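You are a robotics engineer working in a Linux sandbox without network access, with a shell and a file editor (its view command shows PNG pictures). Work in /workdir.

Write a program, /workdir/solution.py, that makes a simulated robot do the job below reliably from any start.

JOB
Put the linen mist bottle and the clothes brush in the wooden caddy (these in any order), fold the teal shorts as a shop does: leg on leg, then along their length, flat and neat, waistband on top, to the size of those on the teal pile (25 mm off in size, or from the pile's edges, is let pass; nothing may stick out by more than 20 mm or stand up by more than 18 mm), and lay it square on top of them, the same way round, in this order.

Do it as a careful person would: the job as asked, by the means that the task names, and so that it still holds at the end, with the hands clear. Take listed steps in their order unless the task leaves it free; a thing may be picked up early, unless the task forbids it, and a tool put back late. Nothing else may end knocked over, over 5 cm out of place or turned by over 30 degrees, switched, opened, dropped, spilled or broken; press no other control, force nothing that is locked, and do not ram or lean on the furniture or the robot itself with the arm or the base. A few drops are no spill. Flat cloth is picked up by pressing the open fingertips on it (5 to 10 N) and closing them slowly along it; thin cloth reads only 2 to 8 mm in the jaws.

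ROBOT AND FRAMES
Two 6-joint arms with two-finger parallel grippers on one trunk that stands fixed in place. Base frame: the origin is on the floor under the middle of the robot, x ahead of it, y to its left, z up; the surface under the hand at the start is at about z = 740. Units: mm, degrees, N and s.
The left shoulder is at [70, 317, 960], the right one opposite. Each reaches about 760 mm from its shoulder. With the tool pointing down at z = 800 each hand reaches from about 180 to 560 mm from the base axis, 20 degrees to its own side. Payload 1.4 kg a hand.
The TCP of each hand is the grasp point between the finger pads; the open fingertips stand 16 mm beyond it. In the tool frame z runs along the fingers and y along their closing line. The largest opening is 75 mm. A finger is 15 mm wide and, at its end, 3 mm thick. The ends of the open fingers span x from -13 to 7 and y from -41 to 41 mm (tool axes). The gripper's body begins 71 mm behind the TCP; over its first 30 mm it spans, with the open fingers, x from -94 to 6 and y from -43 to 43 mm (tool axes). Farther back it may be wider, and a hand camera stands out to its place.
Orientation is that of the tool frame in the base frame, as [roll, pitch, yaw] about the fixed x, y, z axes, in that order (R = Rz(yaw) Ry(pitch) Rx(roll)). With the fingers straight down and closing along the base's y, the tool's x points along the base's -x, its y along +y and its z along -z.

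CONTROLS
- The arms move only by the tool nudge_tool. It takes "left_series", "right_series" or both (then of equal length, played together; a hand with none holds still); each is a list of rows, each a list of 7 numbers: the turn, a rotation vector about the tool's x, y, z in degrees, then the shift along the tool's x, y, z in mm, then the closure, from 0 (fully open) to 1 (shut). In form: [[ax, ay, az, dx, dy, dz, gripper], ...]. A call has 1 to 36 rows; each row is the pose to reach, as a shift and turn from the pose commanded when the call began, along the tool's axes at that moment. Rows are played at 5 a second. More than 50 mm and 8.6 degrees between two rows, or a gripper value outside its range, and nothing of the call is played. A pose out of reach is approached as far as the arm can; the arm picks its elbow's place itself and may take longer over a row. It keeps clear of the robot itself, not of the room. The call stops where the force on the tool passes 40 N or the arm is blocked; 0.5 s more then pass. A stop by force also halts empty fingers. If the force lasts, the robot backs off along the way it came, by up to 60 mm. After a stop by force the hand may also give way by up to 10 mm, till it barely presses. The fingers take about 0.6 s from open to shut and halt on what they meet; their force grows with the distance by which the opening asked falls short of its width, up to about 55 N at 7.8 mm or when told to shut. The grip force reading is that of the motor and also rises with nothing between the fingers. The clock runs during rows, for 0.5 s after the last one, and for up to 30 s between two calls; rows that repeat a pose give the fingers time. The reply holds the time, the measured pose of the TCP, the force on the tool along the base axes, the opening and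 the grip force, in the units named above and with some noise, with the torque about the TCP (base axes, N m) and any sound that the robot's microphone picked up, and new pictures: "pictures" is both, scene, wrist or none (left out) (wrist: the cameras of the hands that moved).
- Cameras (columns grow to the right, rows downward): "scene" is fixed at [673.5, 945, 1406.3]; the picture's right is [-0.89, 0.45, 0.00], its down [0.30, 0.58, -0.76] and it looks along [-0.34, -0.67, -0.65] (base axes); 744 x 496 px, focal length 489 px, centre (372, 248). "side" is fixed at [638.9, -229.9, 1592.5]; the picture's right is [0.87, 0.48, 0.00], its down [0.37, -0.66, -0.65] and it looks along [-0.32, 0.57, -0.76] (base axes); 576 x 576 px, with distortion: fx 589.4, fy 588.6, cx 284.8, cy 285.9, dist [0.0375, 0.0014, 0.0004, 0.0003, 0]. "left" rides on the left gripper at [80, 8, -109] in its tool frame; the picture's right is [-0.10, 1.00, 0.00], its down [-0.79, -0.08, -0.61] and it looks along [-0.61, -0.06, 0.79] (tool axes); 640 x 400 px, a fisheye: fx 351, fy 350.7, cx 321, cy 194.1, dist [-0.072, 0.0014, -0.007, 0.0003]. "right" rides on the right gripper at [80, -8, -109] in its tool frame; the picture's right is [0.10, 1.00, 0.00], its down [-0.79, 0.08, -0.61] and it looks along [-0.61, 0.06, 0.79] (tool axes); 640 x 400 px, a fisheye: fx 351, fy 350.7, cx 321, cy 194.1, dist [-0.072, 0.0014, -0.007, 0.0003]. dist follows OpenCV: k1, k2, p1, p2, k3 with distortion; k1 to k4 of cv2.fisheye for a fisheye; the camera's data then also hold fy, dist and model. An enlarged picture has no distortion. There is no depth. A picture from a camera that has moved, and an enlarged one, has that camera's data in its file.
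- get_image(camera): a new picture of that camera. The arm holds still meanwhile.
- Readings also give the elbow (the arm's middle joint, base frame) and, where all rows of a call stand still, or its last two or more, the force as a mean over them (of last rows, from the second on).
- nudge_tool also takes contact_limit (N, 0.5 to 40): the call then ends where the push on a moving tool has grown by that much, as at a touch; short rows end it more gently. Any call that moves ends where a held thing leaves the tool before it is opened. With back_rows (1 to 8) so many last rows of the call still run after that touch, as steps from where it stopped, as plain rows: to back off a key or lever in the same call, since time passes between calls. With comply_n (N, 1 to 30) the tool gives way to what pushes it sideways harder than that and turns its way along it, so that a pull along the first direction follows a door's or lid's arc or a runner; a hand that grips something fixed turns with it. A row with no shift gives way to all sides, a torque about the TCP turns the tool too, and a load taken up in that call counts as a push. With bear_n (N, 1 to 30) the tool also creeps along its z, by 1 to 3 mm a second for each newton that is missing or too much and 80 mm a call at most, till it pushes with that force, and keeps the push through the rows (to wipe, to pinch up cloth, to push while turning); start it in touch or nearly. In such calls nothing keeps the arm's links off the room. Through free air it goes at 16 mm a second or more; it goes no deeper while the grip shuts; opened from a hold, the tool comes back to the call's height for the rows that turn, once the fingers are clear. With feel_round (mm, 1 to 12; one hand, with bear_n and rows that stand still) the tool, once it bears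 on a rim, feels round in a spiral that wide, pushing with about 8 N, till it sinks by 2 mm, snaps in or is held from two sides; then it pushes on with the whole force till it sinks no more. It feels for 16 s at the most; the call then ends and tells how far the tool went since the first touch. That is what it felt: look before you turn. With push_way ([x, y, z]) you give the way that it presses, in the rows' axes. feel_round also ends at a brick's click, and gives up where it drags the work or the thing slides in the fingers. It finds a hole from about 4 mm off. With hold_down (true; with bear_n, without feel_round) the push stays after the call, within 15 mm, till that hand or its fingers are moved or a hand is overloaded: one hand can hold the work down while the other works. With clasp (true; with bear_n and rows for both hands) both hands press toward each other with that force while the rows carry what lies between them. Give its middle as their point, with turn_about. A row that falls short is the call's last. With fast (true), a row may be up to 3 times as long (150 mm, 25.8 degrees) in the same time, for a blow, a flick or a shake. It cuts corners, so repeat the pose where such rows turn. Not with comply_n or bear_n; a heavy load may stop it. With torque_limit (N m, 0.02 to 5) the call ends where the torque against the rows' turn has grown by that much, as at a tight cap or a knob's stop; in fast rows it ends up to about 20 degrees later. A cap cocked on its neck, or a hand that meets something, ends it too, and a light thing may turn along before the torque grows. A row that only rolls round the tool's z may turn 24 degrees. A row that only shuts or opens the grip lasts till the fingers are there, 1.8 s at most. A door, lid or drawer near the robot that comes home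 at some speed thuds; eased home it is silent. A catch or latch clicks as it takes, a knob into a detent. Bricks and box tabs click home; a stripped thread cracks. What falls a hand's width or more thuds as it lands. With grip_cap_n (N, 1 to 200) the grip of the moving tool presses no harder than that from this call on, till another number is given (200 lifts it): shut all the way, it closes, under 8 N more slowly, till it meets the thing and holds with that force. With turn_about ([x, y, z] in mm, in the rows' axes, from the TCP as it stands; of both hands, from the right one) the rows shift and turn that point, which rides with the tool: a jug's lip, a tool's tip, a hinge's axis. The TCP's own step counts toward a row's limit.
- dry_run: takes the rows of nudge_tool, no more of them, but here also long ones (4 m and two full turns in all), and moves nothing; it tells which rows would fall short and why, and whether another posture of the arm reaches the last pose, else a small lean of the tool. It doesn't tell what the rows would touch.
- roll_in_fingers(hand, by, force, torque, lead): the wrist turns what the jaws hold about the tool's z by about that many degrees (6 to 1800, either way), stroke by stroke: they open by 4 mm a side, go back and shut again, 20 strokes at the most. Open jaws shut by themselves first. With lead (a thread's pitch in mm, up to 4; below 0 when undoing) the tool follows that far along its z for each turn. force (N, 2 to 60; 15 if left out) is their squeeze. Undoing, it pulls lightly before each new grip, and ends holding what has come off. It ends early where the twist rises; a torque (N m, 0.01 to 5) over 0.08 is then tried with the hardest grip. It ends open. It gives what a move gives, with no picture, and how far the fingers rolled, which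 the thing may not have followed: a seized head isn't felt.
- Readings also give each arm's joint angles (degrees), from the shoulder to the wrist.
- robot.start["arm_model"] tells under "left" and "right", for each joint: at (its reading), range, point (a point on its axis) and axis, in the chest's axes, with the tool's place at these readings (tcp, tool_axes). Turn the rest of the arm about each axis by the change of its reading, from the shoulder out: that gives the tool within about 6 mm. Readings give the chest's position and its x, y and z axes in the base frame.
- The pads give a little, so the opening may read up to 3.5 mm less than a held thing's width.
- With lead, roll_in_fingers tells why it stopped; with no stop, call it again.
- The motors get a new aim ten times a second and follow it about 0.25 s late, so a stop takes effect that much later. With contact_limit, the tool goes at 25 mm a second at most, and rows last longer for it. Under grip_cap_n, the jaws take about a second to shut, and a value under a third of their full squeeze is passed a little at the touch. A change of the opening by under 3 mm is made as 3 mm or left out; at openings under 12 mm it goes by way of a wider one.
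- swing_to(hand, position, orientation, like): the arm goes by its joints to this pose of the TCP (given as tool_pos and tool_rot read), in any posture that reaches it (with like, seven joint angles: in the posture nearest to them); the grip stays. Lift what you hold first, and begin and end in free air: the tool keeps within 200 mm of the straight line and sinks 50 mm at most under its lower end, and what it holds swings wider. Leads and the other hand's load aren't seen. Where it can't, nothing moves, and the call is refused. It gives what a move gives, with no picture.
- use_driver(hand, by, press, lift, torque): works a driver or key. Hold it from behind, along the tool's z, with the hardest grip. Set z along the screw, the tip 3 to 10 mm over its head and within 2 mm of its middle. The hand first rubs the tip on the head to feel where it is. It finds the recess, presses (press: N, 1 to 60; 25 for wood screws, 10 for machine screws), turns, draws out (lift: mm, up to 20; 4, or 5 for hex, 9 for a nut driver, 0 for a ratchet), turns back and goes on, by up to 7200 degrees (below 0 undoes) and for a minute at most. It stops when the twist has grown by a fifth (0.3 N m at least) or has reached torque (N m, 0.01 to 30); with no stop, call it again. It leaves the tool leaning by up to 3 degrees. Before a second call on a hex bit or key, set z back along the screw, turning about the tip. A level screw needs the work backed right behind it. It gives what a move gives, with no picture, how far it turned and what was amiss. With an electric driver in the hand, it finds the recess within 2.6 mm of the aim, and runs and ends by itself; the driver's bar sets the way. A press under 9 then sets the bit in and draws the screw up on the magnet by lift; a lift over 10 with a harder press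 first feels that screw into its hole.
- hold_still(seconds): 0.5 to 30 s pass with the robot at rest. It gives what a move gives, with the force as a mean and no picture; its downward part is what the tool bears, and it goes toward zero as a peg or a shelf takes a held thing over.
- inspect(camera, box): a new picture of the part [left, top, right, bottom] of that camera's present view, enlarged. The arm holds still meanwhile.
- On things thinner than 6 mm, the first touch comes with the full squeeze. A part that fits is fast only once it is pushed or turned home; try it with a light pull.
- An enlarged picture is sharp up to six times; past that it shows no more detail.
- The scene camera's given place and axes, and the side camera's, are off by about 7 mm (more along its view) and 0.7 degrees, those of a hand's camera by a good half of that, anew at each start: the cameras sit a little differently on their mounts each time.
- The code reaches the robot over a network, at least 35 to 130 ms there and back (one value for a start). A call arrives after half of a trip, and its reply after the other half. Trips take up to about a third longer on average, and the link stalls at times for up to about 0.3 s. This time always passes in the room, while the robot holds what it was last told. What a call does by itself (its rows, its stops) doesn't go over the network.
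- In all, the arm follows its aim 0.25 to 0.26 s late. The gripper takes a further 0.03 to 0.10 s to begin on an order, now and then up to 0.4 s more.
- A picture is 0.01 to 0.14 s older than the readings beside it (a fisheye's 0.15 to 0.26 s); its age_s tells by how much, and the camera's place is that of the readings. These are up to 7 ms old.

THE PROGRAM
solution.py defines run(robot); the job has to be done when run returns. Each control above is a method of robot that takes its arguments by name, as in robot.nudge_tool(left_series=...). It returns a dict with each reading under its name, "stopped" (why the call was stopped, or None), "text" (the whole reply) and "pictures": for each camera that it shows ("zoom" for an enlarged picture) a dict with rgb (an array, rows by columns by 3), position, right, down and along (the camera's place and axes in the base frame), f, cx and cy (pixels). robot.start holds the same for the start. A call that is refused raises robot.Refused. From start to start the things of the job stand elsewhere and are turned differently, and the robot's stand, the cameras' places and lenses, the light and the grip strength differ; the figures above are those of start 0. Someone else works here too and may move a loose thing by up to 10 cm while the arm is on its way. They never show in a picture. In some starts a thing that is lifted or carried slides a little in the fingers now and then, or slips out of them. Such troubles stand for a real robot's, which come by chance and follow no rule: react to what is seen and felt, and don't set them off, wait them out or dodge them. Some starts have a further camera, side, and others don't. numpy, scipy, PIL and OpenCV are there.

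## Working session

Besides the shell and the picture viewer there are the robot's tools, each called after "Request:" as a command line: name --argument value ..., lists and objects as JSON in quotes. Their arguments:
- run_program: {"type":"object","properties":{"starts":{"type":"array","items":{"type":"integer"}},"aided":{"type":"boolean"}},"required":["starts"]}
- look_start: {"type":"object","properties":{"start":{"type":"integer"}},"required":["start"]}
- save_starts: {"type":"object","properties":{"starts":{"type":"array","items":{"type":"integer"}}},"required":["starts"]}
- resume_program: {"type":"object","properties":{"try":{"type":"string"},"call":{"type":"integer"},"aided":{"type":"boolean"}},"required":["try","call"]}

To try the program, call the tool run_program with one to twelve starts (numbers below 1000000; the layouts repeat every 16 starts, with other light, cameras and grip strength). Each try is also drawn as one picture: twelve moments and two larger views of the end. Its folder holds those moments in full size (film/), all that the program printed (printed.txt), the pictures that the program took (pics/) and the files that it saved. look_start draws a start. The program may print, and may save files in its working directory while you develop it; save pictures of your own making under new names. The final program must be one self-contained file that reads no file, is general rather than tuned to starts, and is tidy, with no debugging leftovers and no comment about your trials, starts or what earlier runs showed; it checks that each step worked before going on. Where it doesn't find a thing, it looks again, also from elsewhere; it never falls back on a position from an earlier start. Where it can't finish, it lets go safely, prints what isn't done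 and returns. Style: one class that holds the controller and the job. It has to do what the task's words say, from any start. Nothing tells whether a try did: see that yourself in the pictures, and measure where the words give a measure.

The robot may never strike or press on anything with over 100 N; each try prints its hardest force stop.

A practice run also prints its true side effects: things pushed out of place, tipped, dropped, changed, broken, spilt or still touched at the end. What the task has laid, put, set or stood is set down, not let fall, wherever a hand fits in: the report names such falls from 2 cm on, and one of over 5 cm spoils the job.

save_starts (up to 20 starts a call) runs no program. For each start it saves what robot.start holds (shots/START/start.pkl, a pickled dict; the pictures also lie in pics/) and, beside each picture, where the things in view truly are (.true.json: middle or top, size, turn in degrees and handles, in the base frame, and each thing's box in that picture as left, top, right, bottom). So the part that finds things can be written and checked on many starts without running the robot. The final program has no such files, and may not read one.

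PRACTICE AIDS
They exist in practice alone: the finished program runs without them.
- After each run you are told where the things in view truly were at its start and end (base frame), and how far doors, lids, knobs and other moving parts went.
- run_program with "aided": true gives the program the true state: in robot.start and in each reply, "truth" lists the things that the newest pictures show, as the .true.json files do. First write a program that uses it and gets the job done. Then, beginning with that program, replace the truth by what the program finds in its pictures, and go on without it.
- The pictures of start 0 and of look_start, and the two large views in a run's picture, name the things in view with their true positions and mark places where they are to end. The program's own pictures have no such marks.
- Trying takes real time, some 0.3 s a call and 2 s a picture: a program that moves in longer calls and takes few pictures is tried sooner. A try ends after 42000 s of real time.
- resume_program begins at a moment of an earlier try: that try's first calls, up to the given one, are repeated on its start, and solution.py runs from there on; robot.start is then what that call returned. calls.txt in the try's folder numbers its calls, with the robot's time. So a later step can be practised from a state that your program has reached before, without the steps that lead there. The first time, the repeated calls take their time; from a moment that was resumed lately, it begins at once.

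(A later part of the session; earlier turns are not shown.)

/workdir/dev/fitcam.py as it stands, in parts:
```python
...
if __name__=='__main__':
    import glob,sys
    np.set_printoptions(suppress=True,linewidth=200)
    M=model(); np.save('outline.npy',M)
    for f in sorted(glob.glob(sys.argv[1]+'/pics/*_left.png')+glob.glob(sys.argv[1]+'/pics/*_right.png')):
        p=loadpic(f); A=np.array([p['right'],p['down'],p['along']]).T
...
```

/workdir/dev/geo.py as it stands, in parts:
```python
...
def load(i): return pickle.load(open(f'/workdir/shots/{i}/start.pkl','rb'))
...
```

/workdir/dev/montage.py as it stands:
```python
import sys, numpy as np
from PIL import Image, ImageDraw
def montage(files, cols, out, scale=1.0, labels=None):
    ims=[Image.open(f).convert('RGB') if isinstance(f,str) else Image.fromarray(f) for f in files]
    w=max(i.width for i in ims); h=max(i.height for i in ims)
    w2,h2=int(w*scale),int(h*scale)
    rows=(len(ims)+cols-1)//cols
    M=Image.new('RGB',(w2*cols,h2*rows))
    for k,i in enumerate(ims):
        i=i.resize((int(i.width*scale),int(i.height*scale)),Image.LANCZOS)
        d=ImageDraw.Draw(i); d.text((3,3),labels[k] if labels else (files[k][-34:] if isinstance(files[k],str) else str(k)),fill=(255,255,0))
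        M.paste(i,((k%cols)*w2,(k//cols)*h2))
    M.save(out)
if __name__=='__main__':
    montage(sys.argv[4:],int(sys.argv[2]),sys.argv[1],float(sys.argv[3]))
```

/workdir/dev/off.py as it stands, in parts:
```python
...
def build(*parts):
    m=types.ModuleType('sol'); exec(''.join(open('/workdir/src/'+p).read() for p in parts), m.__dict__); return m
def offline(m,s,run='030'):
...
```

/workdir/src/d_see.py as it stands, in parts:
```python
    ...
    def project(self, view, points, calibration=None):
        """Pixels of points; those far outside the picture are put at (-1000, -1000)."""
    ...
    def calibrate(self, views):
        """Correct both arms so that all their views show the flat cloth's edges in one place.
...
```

```bash
cd /workdir/dev; cat base.py; cat off.py; cat t6.py
```

```text
import time, pickle
import numpy as np, cv2
from scipy.spatial.transform import Rotation as Rot, Slerp

DOWN = np.diag([-1.0, 1.0, -1.0])
def rotm(axis, deg):
    a = np.asarray(axis, float); return Rot.from_rotvec(a/np.linalg.norm(a)*np.radians(deg)).as_matrix()
def rpy(a): return Rot.from_euler('xyz', a, degrees=True).as_matrix()
def torpy(R): return Rot.from_matrix(R).as_euler('xyz', degrees=True)
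def rvec(R): return Rot.from_matrix(R).as_rotvec(degrees=True)
def orient(yaw=0.0, lean=0.0, toward=None):
    """fingers down, turned by yaw, leaning so that the fingers point toward azimuth `toward`"""
    toward = yaw if toward is None else toward
    t = np.radians(toward)
    return rotm([np.sin(t), -np.cos(t), 0], lean) @ rotm([0, 0, 1], yaw) @ DOWN

class Arm:
    def __init__(self, model, chest=(0, 0, 960.0)):
        k = [0, 1, 3, 4, 5, 6]
        self.at = np.array(model['at'])[k]; self.rng = np.array(model['range'])[k]
        self.pt = np.array(model['point'])[k] + chest
        ax = np.array(model['axis'])[k]; self.ax = ax/np.linalg.norm(ax, axis=1, keepdims=True)
        self.tcp = np.array(model['tcp']) + chest
        u, _, vt = np.linalg.svd(np.array(model['tool_axes']).T); self.R = u@vt
    def fk(self, q, jac=False):
        R = np.eye(3); t = np.zeros(3); A = []; P = []
        for a, p, d in zip(self.ax, self.pt, np.radians(q-self.at)):
            A.append(R@a); P.append(R@p+t)
            r = cv2.Rodrigues(a*d)[0]; t = R@(p-r@p)+t; R = R@r
        pos = R@self.tcp+t
        if not jac: return pos, R@self.R
        A = np.array(A); P = np.array(P)
        return pos, R@self.R, np.vstack([np.cross(A, pos-P).T, A.T]), P
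    cal = np.zeros(9)
    def slack(self, q):
        p, R, J, P = self.fk(q, True); A = J[3:].T; tau = np.zeros(6)
        for c, m, f in (((P[1]+P[2])/2, 1.5, 1), ((P[2]+P[3])/2, 1.2, 2), ((P[4]+p)/2, 1.3, 5)):
            tau[:f+1] += np.einsum('ij,ij->i', A, np.cross(c-P, [0, 0, -9.81e-3*m]))[:f+1]
        return self.cal[:6]+np.r_[0, self.cal[6:9], self.cal[8], 0]*tau
    def shift(self, q, pos, R, s):
        p0, R0 = self.fk(q); p1, R1 = self.fk(q+s*self.slack(q))
        return pos+p1-p0, R1@R0.T@R
    def ik(self, pos, R, q0=None, margin=2.0):
        if q0 is None:
            az = np.degrees(np.arctan2(*(pos-self.pt[0])[1::-1]))
            q0 = np.array([az*self.ax[0, 2], 50, 70, 50, 90, 0.0])
        q = np.array(q0, float)
        for _ in range(60):
            p, r, J, _ = self.fk(q, True)
            e = np.r_[pos-p, 200*cv2.Rodrigues(R@r.T)[0].ravel()]; J[3:] *= 200
            if np.linalg.norm(e) < 0.2: break
            dq = np.degrees(np.linalg.solve(J.T@J+100*np.eye(6), J.T@e))
            dq *= min(1, 20/np.abs(dq).max())
            q = np.clip(q+dq, self.rng[:, 0]+margin, self.rng[:, 1]-margin)
        return q, np.linalg.norm(e)
    def nearest(self, P, R, out=16.0, elbow=36):
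        """the feasible tool axes nearest to R with the fingertips at P"""
        lo, hi = self.rng[:, 0]+7, self.rng[:, 1]-7; lo[2] = elbow
        q = np.array([np.degrees(np.arctan2(*(P-self.pt[0])[1::-1]))*self.ax[0, 2], 50, 70, 50, 90, 0.0])
        aim = np.array(P, float); w = 120
        for k in range(60):
            p, r, J, piv = self.fk(q, True); p = p+out*r[:, 2]; J[:3] = np.cross(J[3:].T, p-piv).T
            if k >= 12: aim += 0.7*(P-p)
            e = np.r_[aim-p, w*cv2.Rodrigues(R@r.T)[0].ravel()]; J[3:] *= w
            free = np.ones(6, bool)
            for _ in range(3):
                K = J*free; dq = np.degrees(np.linalg.solve(K.T@K+(0.05 if k < 12 else 0.3)*w*w*np.eye(6), K.T@e))
                free &= ~(((q <= lo) & (dq < 0)) | ((q >= hi) & (dq > 0)))
            if np.abs(dq).max() < 0.02 and np.linalg.norm(P-p) < 0.2: break
            q = np.clip(q+dq*min(1, 25/np.abs(dq).max()), lo, hi)
        p, r = self.fk(q)
        return p, r, q, np.linalg.norm(p+out*r[:, 2]-P)

class Base:
    def __init__(self, robot):
        self.robot = robot; self.r = robot.start; self.log = []
        am = robot.start.get('arm_model') or ARM
        self.arm = {h: Arm(am[h]) for h in (L, R_)}
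        for h in self.arm: self.arm[h].cal = np.array(CAL[h])
        self.cmd = {h: self.pose(h) for h in ('left', 'right')}
        self.grip = {h: (0.0 if self.r[h+'_finger_gap'] > 70 else 1.0) for h in self.cmd}
        self.w0 = time.time()
    def reach(self, h, pos, R):
        arm = self.arm[h]; pos = np.array(pos, float); d = pos-arm.pt[0]
        for extra in range(0, 80, 2):
            Q = rotm([d[1], -d[0], 0], extra)@R
            q, e = arm.ik(pos, Q, margin=4)
            if e < 1 and q[2] > 24: return Q
        print('UNREACHABLE', h, pos); return R
    def goal(self, h, pos, R, *g): return (np.array(pos, float), self.reach(h, pos, R), *g)
    def tip(self, h, P, R, *g):
        p, Q, q, e = self.arm[h].nearest(np.array(P, float), R)
        if e > 2 or Q[2, 2] > -0.45: p, Q, q, e = self.arm[h].nearest(np.array(P, float), R, elbow=22)
        if e > 2: print('UNREACHABLE', h, np.round(P), round(e))
        return (p, Q, *g)
    def q(self, h): return np.array(self.r[h+'_joint angles'])[[0, 1, 3, 4, 5, 6]]
    def pose(self, h): return self.arm[h].shift(self.q(h), np.array(self.r[h+'_tool_pos'], float), rpy(self.r[h+'_tool_rot']), 1)
    def asread(self, h, poses):
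        q = self.q(h); out = []
        for p, R, *g in poses:
            q, e = self.arm[h].ik(p, R, q); out.append((*self.arm[h].shift(q, p, R, -1), *g))
        return out
    def take(self, r, tag=''):
        if 't' in r: self.r = r
        for k in r:
            if 'out of reach' in k:
                print('SHORT', k[:5], r[k])
                if 'body' in r[k] or 'other' in r[k]: raise RuntimeError('short')
        self.log.append((tag, {k: v for k, v in r.items() if k != 'pictures'}, {h: (c[0].copy(), c[1].copy()) for h, c in self.cmd.items()}))
        return r
    def show(self, tag, hands=('left', 'right')):
        for h in hands:
            p, R = self.pose(h); c, C = self.cmd[h]
            print(f"{tag} {self.r['t']:.1f} {h[0]} {p.round().astype(int)} e{(p-c).round().astype(int)} Fz {self.r[h+'_contact_force'][2]} gap {self.r[h+'_finger_gap']} gf {self.r[h+'_gripper_force']}")
    def play(self, paths, **kw):
        """paths: hand -> list of (pos, R, grip), one per row"""
        n = max(len(p) for p in paths.values())
        paths = {h: p+[p[-1]]*(n-len(p)) for h, p in paths.items()}
        fine = {h: [] for h in paths}; last = {h: (*self.cmd[h], self.grip[h]) for h in paths}
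        for k in range(n):
            m = max(len(self.line(h, *paths[h][k], speed=230, start=last[h])) for h in paths)
            if kw.get('fast'): m = 1
            for h in paths: fine[h] += self.line(h, *paths[h][k], start=last[h], n=m); last[h] = paths[h][k]
        paths = fine; n = len(paths[h])
        pics = kw.pop('pictures', None)
        for i in range(0, n, 36):
            args = dict(kw)
            if pics and i+36 >= n: args['pictures'] = pics
            for h, path in paths.items():
                (c, C), *rows = self.asread(h, [self.cmd[h]]+path[i:i+36])
                args[h+'_series'] = [[*map(float, rvec(C.T@R)), *map(float, C.T@(p-c)), float(g)] for p, R, g in rows]
            r = self.robot.nudge_tool(**args)
            for h, path in paths.items():
                p, R, g = path[i:i+36][-1]; self.cmd[h] = (np.array(p, float), R); self.grip[h] = g
            self.take(r, 'play')
            for h in paths:
                if r['stopped'] and 'measured one' in r['stopped']: self.cmd[h] = self.pose(h)
                elif r['stopped'] or any('out of reach' in k for k in r): self.cmd[h] = (self.pose(h)[0], self.cmd[h][1])
                elif 'bear_n' in kw:
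                    w = self.cmd[h][1]@np.array(kw.get('push_way', [0, 0, 1.0]))
                    self.cmd[h] = (self.cmd[h][0]+w*(w@(self.pose(h)[0]-self.cmd[h][0])+3), self.cmd[h][1])
            if r['stopped']: print('STOP', r['stopped'][:70]); break
        return r
    def line(self, h, pos=None, R=None, grip=None, speed=150, start=None, n=None):
        c, C, g = start or (*self.cmd[h], self.grip[h])
        pos = c if pos is None else np.array(pos, float); R = C if R is None else R; grip = g if grip is None else grip
        v = rvec(C.T@R)
        n = n or int(max(1, np.ceil(np.linalg.norm(pos-c)/(speed/5)), np.ceil(np.linalg.norm(v)/7.5)))
        return [(c+(pos-c)*k/n, C@Rot.from_rotvec(v*k/n, degrees=True).as_matrix(), g+(grip-g)*k/n) for k in range(1, n+1)]
    def go(self, h, pos=None, R=None, grip=None, speed=150, n=None, **kw):
        return self.play({h: self.line(h, pos, R, grip, speed, n=n)}, **kw)
    def both(self, goals, speed=150, n=None, **kw):
        n = n or max(len(self.line(h, *g, speed=speed)) for h, g in goals.items())
        return self.play({h: self.line(h, *g, n=n) for h, g in goals.items()}, **kw)
    def dry(self, goals):
        args = {}
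        for h, g in goals.items():
            (c, C), (p, R) = self.asread(h, [self.cmd[h], (np.array(g[0], float), g[1])])
            args[h+'_series'] = [[*map(float, rvec(C.T@R)), *map(float, C.T@(p-c)), self.grip[h]]]
        return self.robot.dry_run(**args)['text']
    def sync(self):
        for h in self.cmd:
            if np.linalg.norm(self.pose(h)[0]-self.cmd[h][0]) > 3.5: self.cmd[h] = (self.pose(h)[0], self.cmd[h][1])
    def press(self, h, force=8):
        way = list(map(float, self.cmd[h][1].T@[0, 0, -1.0]))
        self.go(h, n=9, bear_n=force, push_way=way); self.show('bear', [h])
    def close(self, h, to=0.84, sweep=0.0, rate=6.0, pics=None):
        """sweep: +1 keeps the finger on the tool's +y side still, -1 the other"""
        c, C = self.cmd[h]; g0 = self.grip[h]; y = C[:, 1]*[1, 1, 0]; x = np.cross(y, [0, 0, 1.0])
        for _ in range(3):
            g1 = 1-self.r[h+'_finger_gap']/75
            n = int(np.ceil((to-g1)*75/rate))
            if to-g1 < 0.05: break
            path = [(c+x*(k % 2)*(not sweep)+sweep*y*37.5*(g-g0), C, g) for k, g in enumerate(np.linspace(g1, to, n+1)[1:])]
            if not self.play({h: path}, pictures=pics)['stopped']: break
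        self.show('close', [h])
    def shut(self, h):
        self.go(h, grip=1, n=1); self.show('shut', [h])
    def pinch(self, h, force=8, **kw): self.press(h, force); self.close(h, **kw); self.shut(h)
    def zoom(self, cam, P, half=60):
        p = self.robot.start['pictures'].get(cam) or self.fixed[cam]
        d = np.array(P)-p['position']; u = p['cx']+p['f']*(d@p['right'])/(d@p['along']); v = p['cy']+p['f']*(d@p['down'])/(d@p['along'])
        return self.robot.inspect(camera=cam, box=[int(u-1.5*half), int(v-half), int(u+1.5*half), int(v+half)])
    def wall(self): print('wall', round(time.time()-self.w0), 't', self.r['t'])
    def shorts(self):
        for t in self.log[-1][1].get('truth', []):
            if t['name'] == 'teal shorts': print({k: t[k] for k in ('own_corners', 'neck', 'top_z', 'lies_open') if k in t})
    def swing(self, h, pos, R):
        pos = np.array(pos, float); p, Q = self.arm[h].shift(self.arm[h].ik(pos, R)[0], pos, R, -1)
        r = self.robot.swing_to(hand=h, position=list(map(float, p)), orientation=list(map(float, torpy(Q))))
        self.cmd[h] = (np.array(pos, float), R); return self.take(r, 'swing')
    def pic(self, cam): return self.take(self.robot.get_image(camera=cam), 'pic '+cam)['pictures'][cam]
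    def save(self): pickle.dump(self.log, open('log.pkl', 'wb'))

L, R_ = 'left', 'right'
def u2(a): return np.array([np.cos(np.radians(a)), np.sin(np.radians(a)), 0])
np.set_printoptions(suppress=True)
ARM = {'left': {'at': [-28.71, 15.17, 0.0, 93.46, 71.12, 90.34, -28.4], 'range': [[-148.0, 173.0], [-88.0, 118.0], [0.0, 0.0], [2.0, 175.0], [-88.0, 88.0], [2.0, 178.0], [-118.0, 118.0]], 'point': [[60.0, 300.0, -40.9], [77.6, 309.6, 0.0], [77.6, 309.6, 0.0], [138.1, 342.8, 254.8], [358.6, 463.5, 233.4], [393.5, 482.7, 159.6], [358.9, 463.9, 124.1]], 'axis': [[0.0, 0.0, -1.0], [-0.4804, 0.8771, 0.0], [0.0, 0.0, 0.0], [-0.4804, 0.8771, 0.0], [-0.4804, 0.8771, 0.0], [0.877, 0.4804, 0.0043], [-0.0009, -0.0073, 1.0]], 'slides': [False, False, False, False, False, False, False], 'tcp': [315.0, 464.7, -6.9], 'tool_axes': [[-1.0, -0.0054, -0.001], [-0.0054, 1.0, 0.0073], [0.0009, 0.0073, -1.0]]}, 'right': {'at': [53.35, 35.54, 0.0, 63.94, 80.24, 89.63, 53.11], 'range': [[-148.0, 173.0], [-88.0, 118.0], [0.0, 0.0], [2.0, 175.0], [-88.0, 88.0], [2.0, 178.0], [-118.0, 118.0]], 'point': [[60.0, -300.0, -40.9], [71.9, -283.9, 0.0], [71.9, -283.9, 0.0], [163.5, -160.8, 214.8], [313.7, 41.0, 233.7], [337.5, 72.9, 159.9], [313.8, 41.5, 124.4]], 'axis': [[0.0, 0.0, 1.0], [-0.8023, 0.597, 0.0], [0.0, 0.0, 0.0], [-0.8023, 0.597, 0.0], [-0.8023, 0.597, 0.0], [-0.597, -0.8022, -0.005], [-0.0022, 0.0079, -1.0]], 'slides': [False, False, False, False, False, False, False], 'tcp': [269.6, 42.4, -6.5], 'tool_axes': [[-1.0, -0.0041, 0.0021], [-0.0041, 1.0, 0.0079], [-0.0022, 0.0079, -1.0]]}}

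CAL = {'left': [-1.58, 0.83, -1.81, 1.58, -2.34, -0.93, -0.02, 0.03, 1.3], 'right': [0.21, 0.68, -1.18, 0.92, 1.74, 4.28, 0, -0.23, 1.05]}
import pickle, sys, time, numpy as np, types
def build(*parts):
    m=types.ModuleType('sol'); exec(''.join(open('/workdir/src/'+p).read() for p in parts), m.__dict__); return m
def offline(m,s,run='030'):
    V,am,chest=pickle.load(open(f'/workdir/runs/{run}_start{s}/views.pkl','rb'))
    st=pickle.load(open(f'/workdir/shots/{s%16}/start.pkl','rb')); st['arm_model']=am; st['chest position']=chest
    j=m.Job(types.SimpleNamespace(start=st)); views=[]
    for h,q,pos,rot,p in V:
        if h=='scene': continue
        T=m.Rotation.from_euler('xyz',rot,degrees=True).as_matrix()
        views.append(dict(p,hand=h,joints=q,read=(np.array(pos)+16*T[:,2],T)))
    return j,views
np.set_printoptions(suppress=True,linewidth=200)
from off import *
import json
from montage import montage
m=build('a_head.py','b_arm.py','d_see.py','e_find.py'); ims=[]
PILE={0:(556,-411,-10),1:(463,-418,10),2:(405,-412,6),3:(581,-428,7),4:(560,-382,14),5:(497,-414,-9),9:(457,-409,12),13:(528,-407,4),14:(564,-398,-18)}
r=lambda x: None if x is None else np.round(np.hstack(x),1)
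for s in (0,1,2,3,5,9,13,14):
    j,V=offline(m,s); use=[V[i] for i in (1,2,3,4,5,6,10,11,12,13,14)]; j.calibrate(use)
    T={t['name']:t for t in json.load(open(f'/workdir/shots/{s}/pics/000_scene.true.json'))['things'] if 'centre' in t}
    t=time.time(); sh=j.find_open_shorts(use); print(s,'shorts',round(sh[0],1),[x[:2].round() for x in sh[1:4]],sh[4],round(time.time()-t,1))
    c=PILE[s]; C=np.array([c[0],c[1],0])-139*m.way(c[2])+158.5*m.way(c[2]+90); o=''
    for ix in ((0,),(9,),(15,),(0,9,15)):
        p=j.find_pile([V[i] for i in ix],sh[2]); o+=str(None if p is None else r([(p[0]-C)[:2].round(),p[1]-c[2],round(p[2]),round(p[3])]))
    print('   pile',o)
    for name,f in (('linen mist bottle',j.find_bottle),('clothes brush',j.find_brush),('wooden caddy',j.find_caddy)):
        o=''; tt=T[name]
        for ix in ((1,),(7,),(8,),(1,2,7,8)):
            p=f([V[i] for i in ix])
            o+=' '+str(None if p is None else r((p-tt['centre'])[:2]) if 'bottle' in name else r([(p[0]-tt['centre'])[:2],(p[1]-tt['yaw']-90*('caddy' in name)+90)%180-90]))
        print('  ',name[-6:],o)
    for i in (1,8):
        c=j.colours(V[i]); im=V[i]['rgb']//2; im[c['wood'][1]]=(0,0,120); im[c['wood'][0]]=(255,150,0); im[c['teal'][0]]=(0,200,150); im[c['bottle'][0]]=(255,0,255); ims.append(im[::-1,::-1].copy())
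montage(ims,4,'m2.png',.6,['']*16)
```

```bash
cd /workdir/dev; for f in e2.py f4.py f6.py f7.py g1.py g2.py h2.py h3.py; do echo "#### $f"; cat $f; done
```

```text
#### e2.py
def u2(a): return np.array([np.cos(np.radians(a)), np.sin(np.radians(a)), 0])
def run(robot):
    np.set_printoptions(suppress=True)
    j = Base(robot); L = 'left'
    T = {t['name']: t for t in robot.start['truth'] if 'centre' in t}
    b = np.array(T['linen mist bottle']['centre']); k = np.array(T['clothes brush']['centre']); ky = T['clothes brush']['yaw']
    c = np.array(T['wooden caddy']['centre']); cy = T['wooden caddy']['yaw']+90
    az = lambda p: np.degrees(np.arctan2(p[1]-300, p[0]-60))
    j.swing('right', [300, -300, 950], orient(0))
    R = orient(az(b), 30)
    j.swing(L, np.r_[b[:2], 930]-60*u2(az(b)), R)
    j.go(L, np.r_[b[:2], 812]-60*R[:, 2], pictures='wrist'); j.show('pre', [L])
    j.go(L, np.r_[b[:2], 812], speed=80)
    j.go(L, grip=1, grip_cap_n=25, pictures='wrist'); j.show('grip', [L])
    j.go(L, np.r_[b[:2], 865], speed=100)
    t = c+38*u2(cy)+29*u2(cy+90)
    j.go(L, np.r_[t[:2], 865], orient(az(t), 30), pictures='wrist'); j.show('over', [L])
    j.go(L, np.r_[t[:2], 830], speed=80)
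    j.go(L, np.r_[t[:2], 808], speed=20, contact_limit=5); j.show('down', [L])
    j.cmd[L] = (j.pose(L)[0], j.cmd[L][1])
    j.go(L, grip=0.1, n=3)
    j.go(L, j.cmd[L][0]-90*j.cmd[L][1][:, 2]); j.show('back', [L])
    R = orient(ky, 30)
    j.go(L, np.r_[k[:2], 890]-20*u2(ky), R)
    j.go(L, np.r_[k[:2], 800]-20*u2(ky), R, pictures='wrist')
    j.go(L, np.r_[k[:2], 761], R, speed=60); j.show('pre', [L])
    j.go(L, grip=1, pictures='wrist'); j.show('grip', [L])
    j.go(L, np.r_[k[:2], 815])
    t = c-14*u2(cy)-24*u2(cy+90)
    j.go(L, np.r_[t[:2], 815]-60*u2(cy), orient(cy, 30))
    j.go(L, np.r_[t[:2], 812], pictures='wrist')
    j.go(L, np.r_[t[:2], 780], speed=60)
    j.go(L, np.r_[t[:2], 758], speed=20, contact_limit=5); j.show('down', [L])
    j.cmd[L] = (j.pose(L)[0], j.cmd[L][1])
    j.go(L, grip=0.38, n=2, pictures='both')
    j.go(L, j.cmd[L][0]-90*j.cmd[L][1][:, 2]); j.show('back', [L])
    j.go(L, [400, 350, 880], orient(0), grip=0, grip_cap_n=200, pictures='wrist')
    print('wall', time.time()-j.w0)
    # cloth
    j.go(L, [460, 365, 770]); j.show('pre', [L])
    j.go(L, n=8, bear_n=7); j.show('bear', [L]); print(j.r['text'][:600])
    j.go(L, grip=1, n=12, bear_n=7, pictures='both'); j.show('pinch', [L]); print('wall', time.time()-j.w0)
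    j.cmd[L] = (j.pose(L)[0], j.cmd[L][1])
    j.go(L, [460, 340, 850], pictures='both'); j.show('lift', [L])
    j.go(L, [460, 220, 950], orient(0, 10), pictures='both'); j.show('lift', [L])
    j.go(L, [460, 50, 950], orient(0, 20, -30), pictures='both'); j.show('lift', [L])
    j.go(L, [460, -90, 860], orient(0, 35, -45), pictures='both'); j.show('lift', [L])
    j.go(L, [460, -165, 780], orient(0, 40, -50), pictures='both'); j.show('lift', [L])
    j.go(L, grip=0, n=4)
    j.go(L, [400, -100, 900], pictures='both'); j.show('lift', [L])
    j.swing(L, [300, 400, 950], orient(0)); j.pic('scene')
    j.save(); print('wall', time.time()-j.w0)
#### f4.py
def run(robot):
    j = Base(robot); j.fixed = {'scene': j.pic('scene'), 'side': j.pic('side')}
    j.swing(L, [428, 100, 830], orient(0))
    j.swing(R_, [280, -100, 900], orient(0))
    j.go(L, [428, 100, 772]); j.pinch(L); j.wall()
    j.go(L, [440, 100, 850], pictures='both'); j.sync(); j.pic('side')
    j.go(L, [450, 100, 900], rotm([1,0,0], -35)@orient(0), pictures='both'); j.sync(); j.pic('side')
    RR = rotm([1,0,0], 25)@orient(0)
    j.go(R_, [300, 80, 900], RR, pictures='wrist'); j.show('over'); j.pic('side'); j.wall()
#### f6.py
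def run(robot):
    j = Base(robot)
    RR = rotm([1,0,0], 30)@orient(0)
    j.both({L: ([460, 100, 828], rotm([1,0,0], -8)@orient(0, -6)), R_: ([295, 30, 860], RR)}, pictures='wrist'); j.sync()
    j.go(R_, [295, 75, 840], RR, 0.15)
    j.go(R_, [295, 99, 780], RR, pictures='wrist'); j.pic('side'); j.show('over')
    j.shut(R_); j.pic(R_)
    j.go(L, [455, 100, 785], orient(0, -6)); j.go(L, grip=0.6, n=2); j.go(L, [480, 120, 900], orient(0), grip=0.25, pictures='both')
    j.go(L, [620, 100, 850], orient(0, 42), pictures='wrist'); j.pic('side'); j.shorts(); j.wall()
#### f7.py
def run(robot):
    j = Base(robot)
    j.go(L, [660, 100, 775], orient(0, 42), 0.25); j.pinch(L); j.wall()
    def at(P, th, z, sep=405, roll=-30, rr=0):
        P = np.r_[P, z]
        return {L: j.goal(L, P+sep*u2(th), rotm(u2(th), roll)@orient(th, 42)), R_: j.goal(R_, P, rotm(u2(th), rr)@orient(th, 0))}
    j.both(at([280, 100], 0, 815, 398, -10, 10), pictures='both'); j.show('lift'); j.sync()
    j.both(at([262, 20], 12, 930), speed=200); j.show('lift'); j.sync()
    j.both(at([250, -130], 25, 1035), speed=200, pictures='both'); j.show('lift'); j.sync(); j.pic('side'); j.wall()
    G = [at(np.array([250, -130])+s*np.array([35, 335]), 25-17*s, 772+263*(1-s)**1.5) for s in np.linspace(0, 1, 15)[1:]]
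    j.play({h: [(*g[h], 1) for g in G[:7]] for h in (L, R_)}, pictures='scene'); j.pic('side')
    j.play({h: [(*g[h], 1) for g in G[7:]] for h in (L, R_)}, pictures='scene'); j.show('lay')
    j.both({h: (*j.cmd[h], 0.55) for h in (L, R_)}, n=2)
    j.both({h: (j.cmd[h][0]+[0, 25, 70],) for h in (L, R_)})
    j.swing(R_, [300, -300, 950], orient(0)); j.swing(L, [250, 450, 950], orient(0))
    j.pic('scene'); j.shorts(); j.pic('side')
    j.wall()
#### g1.py
def run(robot):
    j = Base(robot)
    a = np.array([462, 266, 0.]); b = np.array([462, -7, 0.]); n = u2(90); Z = np.array([0, 0, 1.])
    RL = orient(0, 10, -90); RR = orient(0, 10, 90)
    j.swing(L, a+830*Z, RL); j.swing(R_, *j.goal(R_, b+830*Z, RR))
    j.both({L: j.tip(L, a-7*n+765*Z, RL, 0.33), R_: j.tip(R_, b+7*n+768*Z, RR, 0.33)}, pictures='wrist')
    j.pinch(L, sweep=-1); j.pinch(R_, sweep=1)
    j.pic(L); j.pic(R_); j.wall()
    tl, tr = [j.pose(h)[0]+16*j.pose(h)[1][:, 2] for h in (L, R_)]; print(tl, tr)
    sep = tl[1]-tr[1]; inset = 266-tl[1]
    def at(P, th, z, lean=60, roll=0):
        P = np.r_[P[:2], z]; v = u2(th+90); Q = rotm(v, -roll)
        return {L: j.tip(L, P, Q@orient(th, lean, th-90)), R_: j.tip(R_, P-sep*v, Q@orient(th, 10, th+90))}
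    j.both(at(tl, 0, 820, 35), pictures='both'); j.show('lift'); j.sync()
    C = np.array([387, -262, 0.]); u = u2(14); v = u2(104)
    j.both(at([540, 100], 5, 980), speed=200)
    j.both(at(C+245*u+(110-inset)*v, 14, 1060), speed=200, pictures='both'); j.show('lift'); j.sync(); j.pic('side'); j.wall()
    G = [at(C+(245-233*s)*u+(110*(1-s)**1.5-inset)*v, 14, 790+270*(1-s)**1.2, 60, 20*s) for s in np.linspace(0, 1, 15)[1:]]
    j.play({h: [(*g[h], 1) for g in G[:7]] for h in (L, R_)}, pictures='both')
    j.play({h: [(*g[h], 1) for g in G[7:]] for h in (L, R_)}, pictures='both'); j.show('lay')
    j.both({h: (*j.cmd[h], 0.75) for h in (L, R_)}, n=2)
    j.both({L: (j.cmd[L][0]+55*v+15*Z,), R_: (j.cmd[R_][0]-20*v+40*Z,)}, speed=100)
    j.go(L, j.cmd[L][0]+60*v+80*Z)
    j.swing(L, [250, 400, 950], orient(0)); j.go(R_, j.cmd[R_][0]+60*Z-40*u)
    j.swing(R_, *j.goal(R_, [500, -400, 1020], orient(14, 0))); j.pic(R_)
    j.swing(R_, *j.goal(R_, [330, -400, 950], orient(14, 10))); j.pic(R_)
    j.pic('scene'); j.shorts(); j.wall()
#### g2.py
def run(robot):
    j = Base(robot); Z = np.array([0, 0, 1.]); sep = 223
    def at(M, th, z, lean=50, roll=0):
        M = np.r_[M[:2], z]; v = u2(th+90); Q = rotm(v, -roll)
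        return {L: j.tip(L, M+sep/2*v, Q@orient(th, lean, th-90)), R_: j.tip(R_, M-sep/2*v, Q@orient(th, 25, th+90))}
    def path(G, **kw): j.play({h: [(*g[h], 1) for g in G] for h in (L, R_)}, **kw)
    G = [at([630-330*s, 50], 0, 757+273*(1-s), 50, 0) for s in np.linspace(0, 1, 15)[1:]]
    path(G[:6], pictures='scene'); path(G[6:], pictures='both'); j.show('lay'); j.pic('side'); j.shorts()
    j.both(at([380, 50], 0, 755), speed=80, pictures='scene'); j.shorts()
    j.both(at([340, 50], 0, 755), speed=80)
    path([at([340, 50], -a, 755) for a in np.linspace(0, 30, 9)[1:]], pictures='scene'); j.shorts()
    v = u2(60)
    j.both({h: (*j.cmd[h], 0.75) for h in (L, R_)}, n=2)
    j.both({L: (j.cmd[L][0]+55*v+15*Z,), R_: (j.cmd[R_][0]-40*v+30*Z,)}, speed=100)
    j.both({L: (j.cmd[L][0]+40*v+80*Z,), R_: (j.cmd[R_][0]-40*v+80*Z,)})
    j.swing(L, [250, 400, 950], orient(0)); j.swing(R_, [300, -300, 950], orient(0))
    j.pic('scene'); j.pic('side'); j.shorts(); j.wall()
#### h2.py
def run(robot):
    j = Base(robot); Z = np.array([0, 0, 1.]); sep = 223
    def at(P, th, z, lean=50):
        P = np.r_[P[:2], z]; v = u2(th+90)
        return {L: j.tip(L, P, orient(th, lean, th-90)), R_: j.tip(R_, P-sep*v, orient(th, 20, th+60))}
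    def path(G, **kw): j.play({h: [(*g[h], 1) for g in G] for h in (L, R_)}, **kw)
    C = np.array([387, -262, 0.]); u = u2(14); v = u2(104); P = C+15*u-25*v; psi = 60
    S = P+320*u2(psi)-20*u2(psi-90); P0 = np.array([630, 161, 0.])
    path([at(P0+(S-P0)*s, psi*s, 1030) for s in np.linspace(0, 1, 11)[1:]]); j.show('hang')
    G = [at(S+(P-S)*s, psi, 790+240*(1-s)) for s in np.linspace(0, 1, 15)[1:]]
    path(G[:6], pictures='scene'); path(G[6:], pictures='both'); j.show('lay'); j.shorts(); j.wall()
    path([at(P, a, 788) for a in np.linspace(psi, 35, 9)[1:]], pictures='scene'); j.shorts()
    path([at(P, a, 788) for a in np.linspace(35, 14, 8)[1:]], pictures='both'); j.shorts()
    path([at(P, a, 788) for a in np.linspace(14, 2, 5)[1:]], pictures='both'); j.shorts(); j.show('over')
    path([at(P, a, 788) for a in np.linspace(2, 14, 5)[1:]], pictures='both'); j.shorts()
    j.both({h: (*j.cmd[h], 0.75) for h in (L, R_)}, n=2)
    j.both({L: (j.cmd[L][0]+55*v+15*Z,), R_: (j.cmd[R_][0]-40*v+30*Z,)}, speed=100)
    j.both({L: (j.cmd[L][0]+60*v+80*Z,), R_: (j.cmd[R_][0]-40*u+80*Z,)})
    j.swing(L, [250, 400, 950], orient(0))
    j.swing(R_, *j.goal(R_, [450, -400, 1020], orient(14, 0))); j.pic(R_)
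    j.pic('scene'); j.shorts(); j.wall()
#### h3.py
def run(robot):
    j = Base(robot); Z = np.array([0, 0, 1.]); h = R_; out = []
    C = np.array([387, -262, 0.]); u = u2(14); v = u2(104)
    def look(tag):
        p = j.pic(h); j.shorts(); out.append((tag, j.q(h), j.r[h+'_tool_pos'], j.r[h+'_tool_rot'], p))
    j.swing(h, *j.tip(h, C+10*u-150*v+1010*Z, orient(14, -10))); look('top')
    j.go(h, *j.tip(h, C-50*u-150*v+830*Z, orient(14, 10)), grip=1); look('front')
    for w in (250, 190, 130, 70, 25):
        P = C+22*u-w*v
        j.go(h, *j.tip(h, P+825*Z, orient(14, 0)))
        j.go(h, *j.tip(h, P+795*Z, orient(14, 0)), speed=100); j.press(h, 12)
        j.go(h, *j.tip(h, P+830*Z, orient(14, 0)), pictures='wrist'); j.shorts()
    j.go(h, *j.tip(h, C-50*u-150*v+830*Z, orient(14, 10)), grip=1); look('front')
    j.go(h, *j.tip(h, C+10*u-150*v+1010*Z, orient(14, -10)), grip=0); look('top')
    pickle.dump(out, open('looks.pkl', 'wb')); j.wall()
```

```bash
cd /workdir; python3 -c "
import json
for s in (0,3):
  for t in json.load(open(f'/workdir/shots/{s}/pics/000_scene.true.json'))['things']: print(t)
"; cat dev/show.sh dev/pv.py dev/montage.py; ls shots; ls runs/026_start4; cat runs/026_start4/printed.txt | head -40
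```

```text
{'name': 'linen mist bottle', 'centre': [353.0, 447.0, 799.0], 'size': [40.0, 40.0, 118.0], 'yaw': -89.0, 'tilt': 0, 'foot_top_z': [740.0, 858.0], 'box': [397, 261, 422, 321]}
{'name': 'wooden caddy', 'top': [592.0, 499.0, 746.0], 'size': [114.0, 134.0], 'yaw': -76.0}
{'name': 'clothes brush', 'centre': [378.0, 565.0, 754.0], 'size': [90.0, 36.0, 28.0], 'yaw': -31.0, 'tilt': 0, 'foot_top_z': [740.0, 768.0], 'box': [404, 347, 462, 377]}
{'name': 'teal shorts', 'centre': [458.0, 100.0, 743.0], 'corners': [[699.0, 295.0, 751.0], [220.0, 417.0, 746.0], [220.0, -217.0, 746.0], [700.0, -98.0, 747.0]], 'top_z': 758.0, 'own_corners': [[220.0, 417.0, 746.0], [220.0, -217.0, 746.0], [700.0, -98.0, 747.0], [699.0, 295.0, 751.0]], 'lies_open': 1.0, 'neck': [700.0, 100.0, 742.0], 'box': [158, 134, 460, 319]}
{'name': 'linen mist bottle', 'centre': [280.0, 467.0, 799.0], 'size': [40.0, 40.0, 118.0], 'yaw': -96.0, 'tilt': 0, 'foot_top_z': [740.0, 858.0], 'box': [249, 312, 276, 370]}
{'name': 'wooden caddy', 'top': [535.0, 512.0, 746.0], 'size': [114.0, 134.0], 'yaw': -124.0}
{'name': 'clothes brush', 'centre': [284.0, 559.0, 754.0], 'size': [90.0, 36.0, 28.0], 'yaw': 7.0, 'tilt': 0, 'foot_top_z': [740.0, 768.0], 'box': [204, 335, 226, 379]}
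{'name': 'teal shorts', 'centre': [458.0, 100.0, 743.0], 'corners': [[699.0, 295.0, 751.0], [220.0, 417.0, 746.0], [220.0, -217.0, 746.0], [700.0, -98.0, 747.0]], 'top_z': 758.0, 'own_corners': [[220.0, 417.0, 746.0], [220.0, -217.0, 746.0], [700.0, -98.0, 747.0], [699.0, 295.0, 751.0]], 'lies_open': 1.0, 'neck': [700.0, 100.0, 742.0], 'box': [294, 227, 625, 361]}
{'name': 'wooden caddy', 'centre': [535.0, 512.0, 757.0], 'size': [130.0, 150.0, 35.0], 'yaw': -124.0, 'tilt': 0, 'foot_top_z': [740.0, 775.0], 'box': [209, 243, 299, 307]}
#!/bin/bash
# show.sh run cols scale pattern...
r=$1; c=$2; s=$3; shift 3; f=""
for p in "$@"; do f="$f $(ls /workdir/runs/$r*/pics/$p.png)"; done
python3 /workdir/dev/montage.py /workdir/dev/m2.png $c $s $f
# top view of wrist looks in pile coordinates
import sys
from fitcam import *
from montage import montage
def truecam(h,q,pos,rot,p,cal=None):
    a=Arm(ARM[h]); a.cal=np.array(cal if cal is not None else CAL[h]); R=rpy(rot); pos=np.array(pos,float)
    p1,R1=a.shift(q,pos,R,1); Q=R1@R.T; c=dict(p)
    for k in('right','down','along'): c[k]=Q@np.array(p[k])
    c['position']=p1+Q@(np.array(p['position'])-pos); return c
def piletop(c,C,yaw,z,s=.6):
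    U,V=np.meshgrid(np.arange(330,-60,-s),np.arange(50,-370,-s),indexing='ij')
    P=np.array([C[0],C[1],z])+U[...,None]*u2(yaw)+V[...,None]*u2(yaw+90)
    uv=project(c,P).astype('f4'); im=cv2.remap(np.ascontiguousarray(c['rgb']),uv[...,0]-.5,uv[...,1]-.5,cv2.INTER_CUBIC)
    im=np.clip(im*1.3,0,255).astype('u1')
    cv2.rectangle(im,(int(50/s),int(52/s)),(int(367/s),int(330/s)),(255,0,0),1); return im
if __name__=='__main__':
    out=pickle.load(open(sys.argv[1],'rb')); ims=[]
    for tag,q,pos,rot,p in out:
        ims.append(piletop(truecam('right',q,pos,rot,p),(387,-262),14,785) if tag=='top' else p['rgb'][::-1,::-1].copy())
    montage(ims,2,'/workdir/dev/m1.png',1,['']*len(ims))
import sys, numpy as np
from PIL import Image, ImageDraw
def montage(files, cols, out, scale=1.0, labels=None):
    ims=[Image.open(f).convert('RGB') if isinstance(f,str) else Image.fromarray(f) for f in files]
    w=max(i.width for i in ims); h=max(i.height for i in ims)
    w2,h2=int(w*scale),int(h*scale)
    rows=(len(ims)+cols-1)//cols
    M=Image.new('RGB',(w2*cols,h2*rows))
    for k,i in enumerate(ims):
        i=i.resize((int(i.width*scale),int(i.height*scale)),Image.LANCZOS)
        d=ImageDraw.Draw(i); d.text((3,3),labels[k] if labels else (files[k][-34:] if isinstance(files[k],str) else str(k)),fill=(255,255,0))
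        M.paste(i,((k%cols)*w2,(k//cols)*h2))
    M.save(out)
if __name__=='__main__':
    montage(sys.argv[4:],int(sys.argv[2]),sys.argv[1],float(sys.argv[3]))
0
1
10
11
12
13
14
15
2
3
4
5
6
7
8
9
calls.txt
film
film.png
pics
printed.txt
solution.py
hang 115.3 l [ 538   11 1042] e[-1  0  1] Fz 1.9 gap 3.8 gf 18.9
hang 115.3 r [ 728 -114 1037] e[-3  1  1] Fz -0.3 gap 3.8 gf 11.2
lay 119.7 l [ 400 -276  808] e[3 1 8] Fz 2.8 gap 3.8 gf 18.2
lay 119.7 r [ 608 -388  811] e[10 10  5] Fz 1.0 gap 4.2 gf 11.9
{'own_corners': [[726.0, -243.0, 747.0], [708.0, -268.0, 741.0], [681.0, -148.0, 756.0], [677.0, -171.0, 748.0]], 'neck': [524.0, -67.0, 742.0], 'top_z': 818.0, 'lies_open': 0.28}
wall 135 t 119.7
UNREACHABLE right [ 594. -404.  788.] 2
{'own_corners': [[712.0, -351.0, 784.0], [699.0, -368.0, 771.0], [700.0, -235.0, 775.0], [689.0, -249.0, 762.0]], 'neck': [574.0, -115.0, 742.0], 'top_z': 820.0, 'lies_open': 0.28}
{'own_corners': [[664.0, -443.0, 787.0], [647.0, -455.0, 774.0], [694.0, -325.0, 786.0], [682.0, -335.0, 775.0]], 'neck': [613.0, -172.0, 749.0], 'top_z': 821.0, 'lies_open': 0.28}
{'own_corners': [[617.0, -496.0, 787.0], [598.0, -504.0, 774.0], [674.0, -388.0, 787.0], [660.0, -395.0, 776.0]], 'neck': [632.0, -213.0, 774.0], 'top_z': 823.0, 'lies_open': 0.28}
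over 128.9 l [ 410 -274  810] e[ 3 -4 11] Fz 3.6 gap 3.8 gf 18.7
over 128.9 r [ 428 -504  800] e[15  6 -3] Fz -1.6 gap 4.2 gf 11.7
{'own_corners': [[618.0, -496.0, 787.0], [598.0, -504.0, 773.0], [674.0, -388.0, 787.0], [660.0, -395.0, 776.0]], 'neck': [632.0, -213.0, 774.0], 'top_z': 821.0, 'lies_open': 0.28}
SHORT right row 3 (row 3: joint 4 at its end (1 is at the shoulder); short by 17.0 mm and 1.0 degrees)
SHORT right row 4 (row 4: joint 4 at its end (1 is at the shoulder); short by 24.0 mm and 0.0 degrees)
{'own_corners': [[618.0, -496.0, 787.0], [598.0, -504.0, 773.0], [674.0, -388.0, 787.0], [660.0, -395.0, 776.0]], 'neck': [632.0, -213.0, 774.0], 'top_z': 817.0, 'lies_open': 0.28}
wall 535 t 141.9
```

```bash
cd /workdir/dev; python3 - <<'E'
s=open('t6.py').read()
s=s.replace("""T={t['name']:t for t in json.load(open(f'/workdir/shots/{s}/pics/000_scene.true.json'))['things'] if 'centre' in t}""",
"""T={}
    import glob
    for f in glob.glob(f'/workdir/shots/{s}/pics/*.true.json'):
        for t in json.load(open(f))['things']: T[t['name']]=dict(t,centre=t.get('centre',t.get('top')))""")
open('t6.py','w').write(s)
E
time python3 t6.py
```

```text
0 shorts -0.0 [array([216., 101.]), array([404., 101.]), array([690., 101.])] 250620.0 0.3
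   pile [-60. -55.  17. 313. 270.][ -7.   -8.    1.2 273.  299. ][ 27.    9.  -23.7 297.  323. ][ -6.   -7.    0.9 271.  311. ]
   bottle  [-1.8  0.3] None None [-2.6  1.9]
    brush  [-1.1 -1.9  0. ] [ 0.7 -3.5 -2.7] [ 1.  -4.  -2.7] [ 0.3 -3.7 -1.2]
    caddy  [-5.1 -2.2  0.5] [-2.3 -5.8 -0.5] None [-1.5 -3.4 -0.4]
1 shorts -0.0 [array([216.,  98.]), array([404.,  98.]), array([688.,  98.])] 248436.0 0.3
   pile [ 13.    3.   -1.9 266.  302. ][  3.  -9.   1. 276. 298.][ -1.    0.   -0.1 269.  305. ][  1.  -9.   1. 277. 304.]
   bottle  None None None None
    brush  [-3.8 -3.5 -1.4] [-3.4 -4.4 -1.5] [ 0.1 -3.7 -0.7] [-3.2 -3.5 -1.1]
    caddy  [-5.7 -1.7  0.4] None [-1.8 -1.7 -0.5] [-2.7 -2.5 -0.5]
2 shorts 0.0 [array([218.,  97.]), array([406.,  97.]), array([694.,  97.])] 249888.0 0.3
   pile [  7.   -0.   -0.8 255.  299. ][ -2.   -6.    0.4 281.  299. ][ 252.  -263.   161.5  298.   285. ][ -0.   -3.   -0.2 279.  299. ]
   bottle  [ 1.1 -3.2] None None None
    brush  [-3.  -3.6 -0.2] [-1.9 -5.3 -0.2] [-0.1 -3.3  0.4] [-1.9 -4.2 -0.2]
    caddy  [-1.2 -3.   0. ] [-3.  -4.3 -0.9] [-0.2  0.2  0. ] [-0.3  0.2 -0.1]
3 shorts -0.0 [array([214.,  99.]), array([404.,  99.]), array([688.,  99.])] 251232.0 0.2
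   pile [256.   29.  -89.6 238.  261. ][ -5.   -6.    1.1 270.  290. ][ 25.  21. -18. 287. 305.][  2.   -4.    0.5 262.  302. ]
   bottle  None None None None
    brush  [ 3.2  0.8 -1.6] [-1.2 -1.6 -1.3] None [ 1.   0.3 -1.3]
    caddy  [-1.6 -1.4 -0.8] [-4.4 -3.1  0.3] [-1.1 -1.1 -0.9] [-1.4 -1.8 -1. ]
5 shorts -0.5 [array([214., 101.]), array([402.,  99.]), array([686.,  96.])] 249000.0 0.2
   pile [  5.    1.   -0.8 262.  306. ][ -0.   -5.    0.2 272.  298. ][ 31.   26.  -19.6 296.  310. ][ -1.   -5.    0.2 271.  302. ]
   bottle  [-5.6 -1.8] [-5.5 -3.5] None [-5.  -1.8]
    brush  None None [  8.6   2.2 -10.6] [ 2.3 -2.  -1.1]
    caddy  [-5.9 -3.3 -0.2] [-5.1 -4.2 -0.8] [-2.3 -2.1 -0.2] [-2.9 -3.   0.4]
9 shorts -0.0 [array([218., 101.]), array([406., 101.]), array([696., 101.])] 252660.0 0.2
   pile [ 12.    9.   -4.5 273.  301. ][ -2.   -1.    0.1 282.  300. ][ -0.    6.   -0.8 274.  314. ][  2.   1.   0. 277. 312.]
   bottle  [-0.4  0.9] [0.8 4.9] None [-1.1  4.2]
    brush  None [ 5.3  0.9 -3.4] [ 7.   4.6 -9.7] [ 4.   0.6 -0.9]
    caddy  [-0.4 -0.1 -1.1] [ 2.8 -1.9 -0.4] [1.8 2.9 0.4] [ 1.5 -0.9  0.4]
13 shorts 0.0 [array([214.,  99.]), array([404.,  99.]), array([690.,  99.])] 252056.0 0.3
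   pile [  3.   -1.    0.7 261.  302. ][  2.  -10.    1.9 270.  297. ][ -0.    2.   -1.5 267.  304. ][ -4.   -9.    1.6 274.  304. ]
   bottle  None None None None
    brush  [-2.  0.  0.] [-3.5 -1.5  0. ] [-1.5  0.5  0. ] [-2.5 -0.5  0. ]
    caddy  [-2.6 -0.2  0. ] [-2.6 -1.4 -0.4] [-1.5  0.6  0. ] [-2.6 -0.9  0. ]
14 shorts -0.6 [array([212., 100.]), array([402.,  98.]), array([686.,  95.])] 248360.0 0.2
   pile [  3.   -3.    0.4 260.  309. ][ -0.   -8.    1.3 266.  301. ][ -3.   -1.   -0.4 266.  303. ][ -4.   -6.    1.2 268.  305. ]
   bottle  [-5.5 -0.4] [-9.2  0.1] None [-8.2  1.7]
    brush  [-3.6 -1.4 -1.2] [-7.5 -2.8 -0.1] [-1.3 -2.1 -0.4] [-3.6 -1.6 -1.2]
    caddy  [-7. -3. -2.] [-8. -2. -2.] [-3.7 -1.2 -0.5] [-5.  -1.1 -0. ]
real	0m31.655s
user	0m37.909s
sys	0m2.311s
```

View /workdir/dev/m2.png

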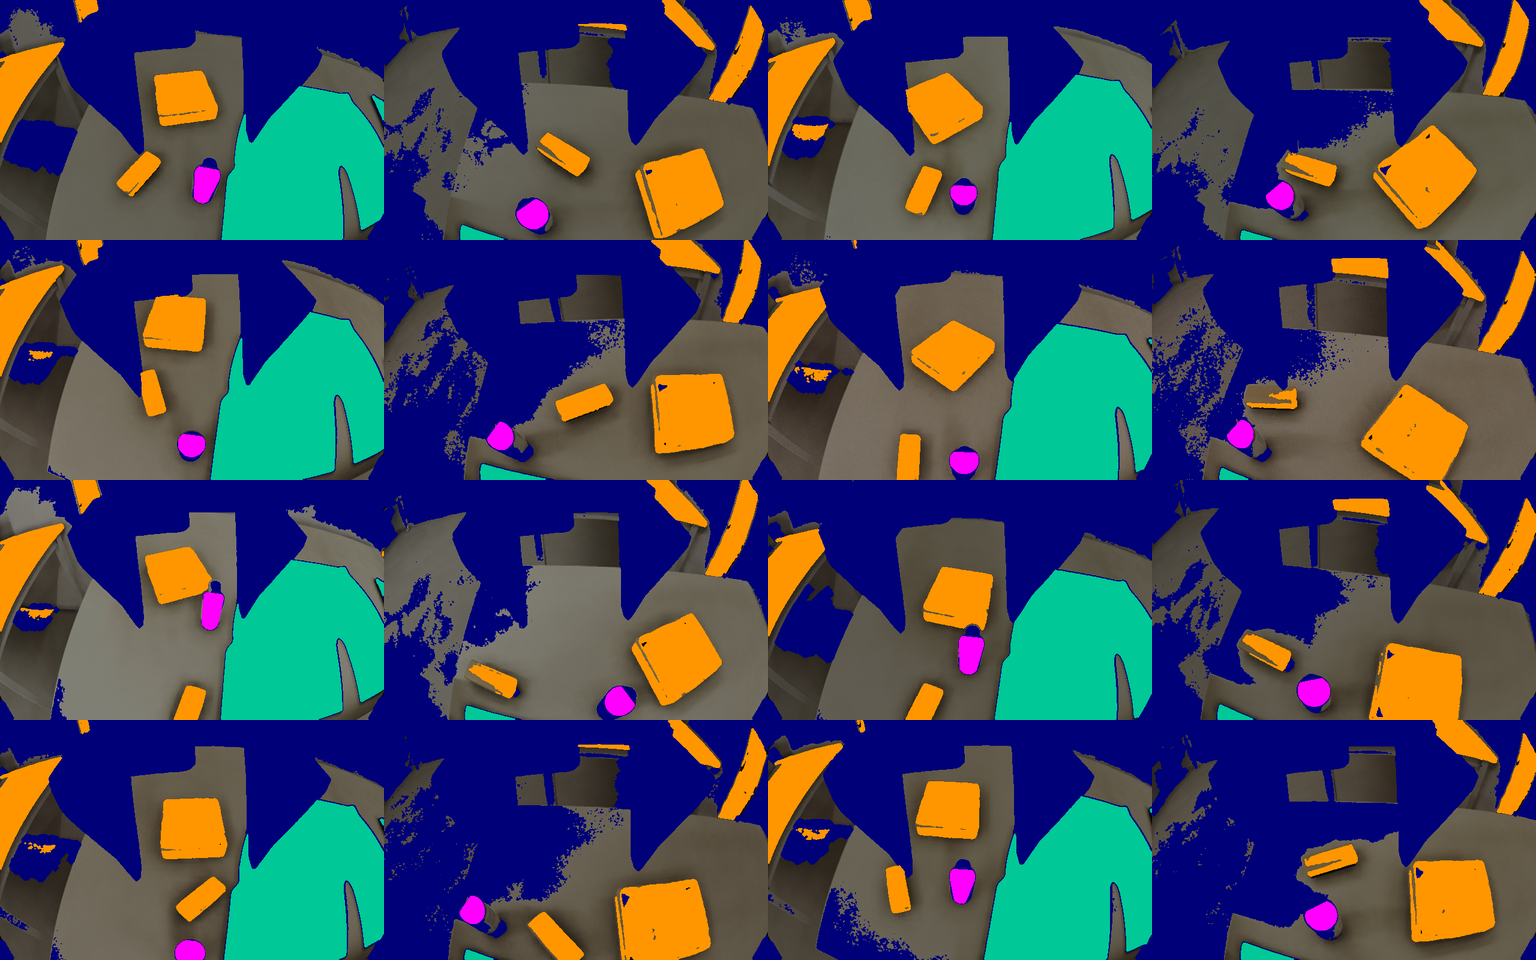

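```bash
cd /workdir/dev; cat > t7.py <<'E'
from off import *
import json,glob,cv2
from montage import montage
m=build('a_head.py','b_arm.py','d_see.py','e_find.py'); ims=[]
for s in (0,1,3,5,13):
    j,V=offline(m,s); use=[V[i] for i in (1,2,3,4,5,6,10,11,12,13,14)]; j.calibrate(use)
    T={}
    for f in glob.glob(f'/workdir/shots/{s}/pics/*.true.json'):
        for t in json.load(open(f))['things']: T[t['name']]=dict(t,centre=t.get('centre',t.get('top')))
    c=np.array(T['linen mist bottle']['centre'])
    for i in (1,2,7,8):
        v=V[i]; p=j.project(v,c[None])[0]
        M=np.array([[3,0,150-3*p[0]],[0,3,150-3*p[1]]],float)
        im=cv2.warpAffine(v['rgb'],M,(300,300),flags=cv2.INTER_CUBIC)
        for z,r in((740,20),(822,20),(858,9)):
            ring=np.array([[c[0]+r*np.cos(a),c[1]+r*np.sin(a),z] for a in np.linspace(0,6.28,24)])
            for q in j.project(v,ring): cv2.circle(im,tuple((M@np.r_[q,1]).astype(int).tolist()),1,(255,255,0))
        ims.append(im[::-1,::-1].copy())
montage(ims,4,'m2.png',.9,['']*20)
E
python3 t7.py
```

```text
(no output)
```

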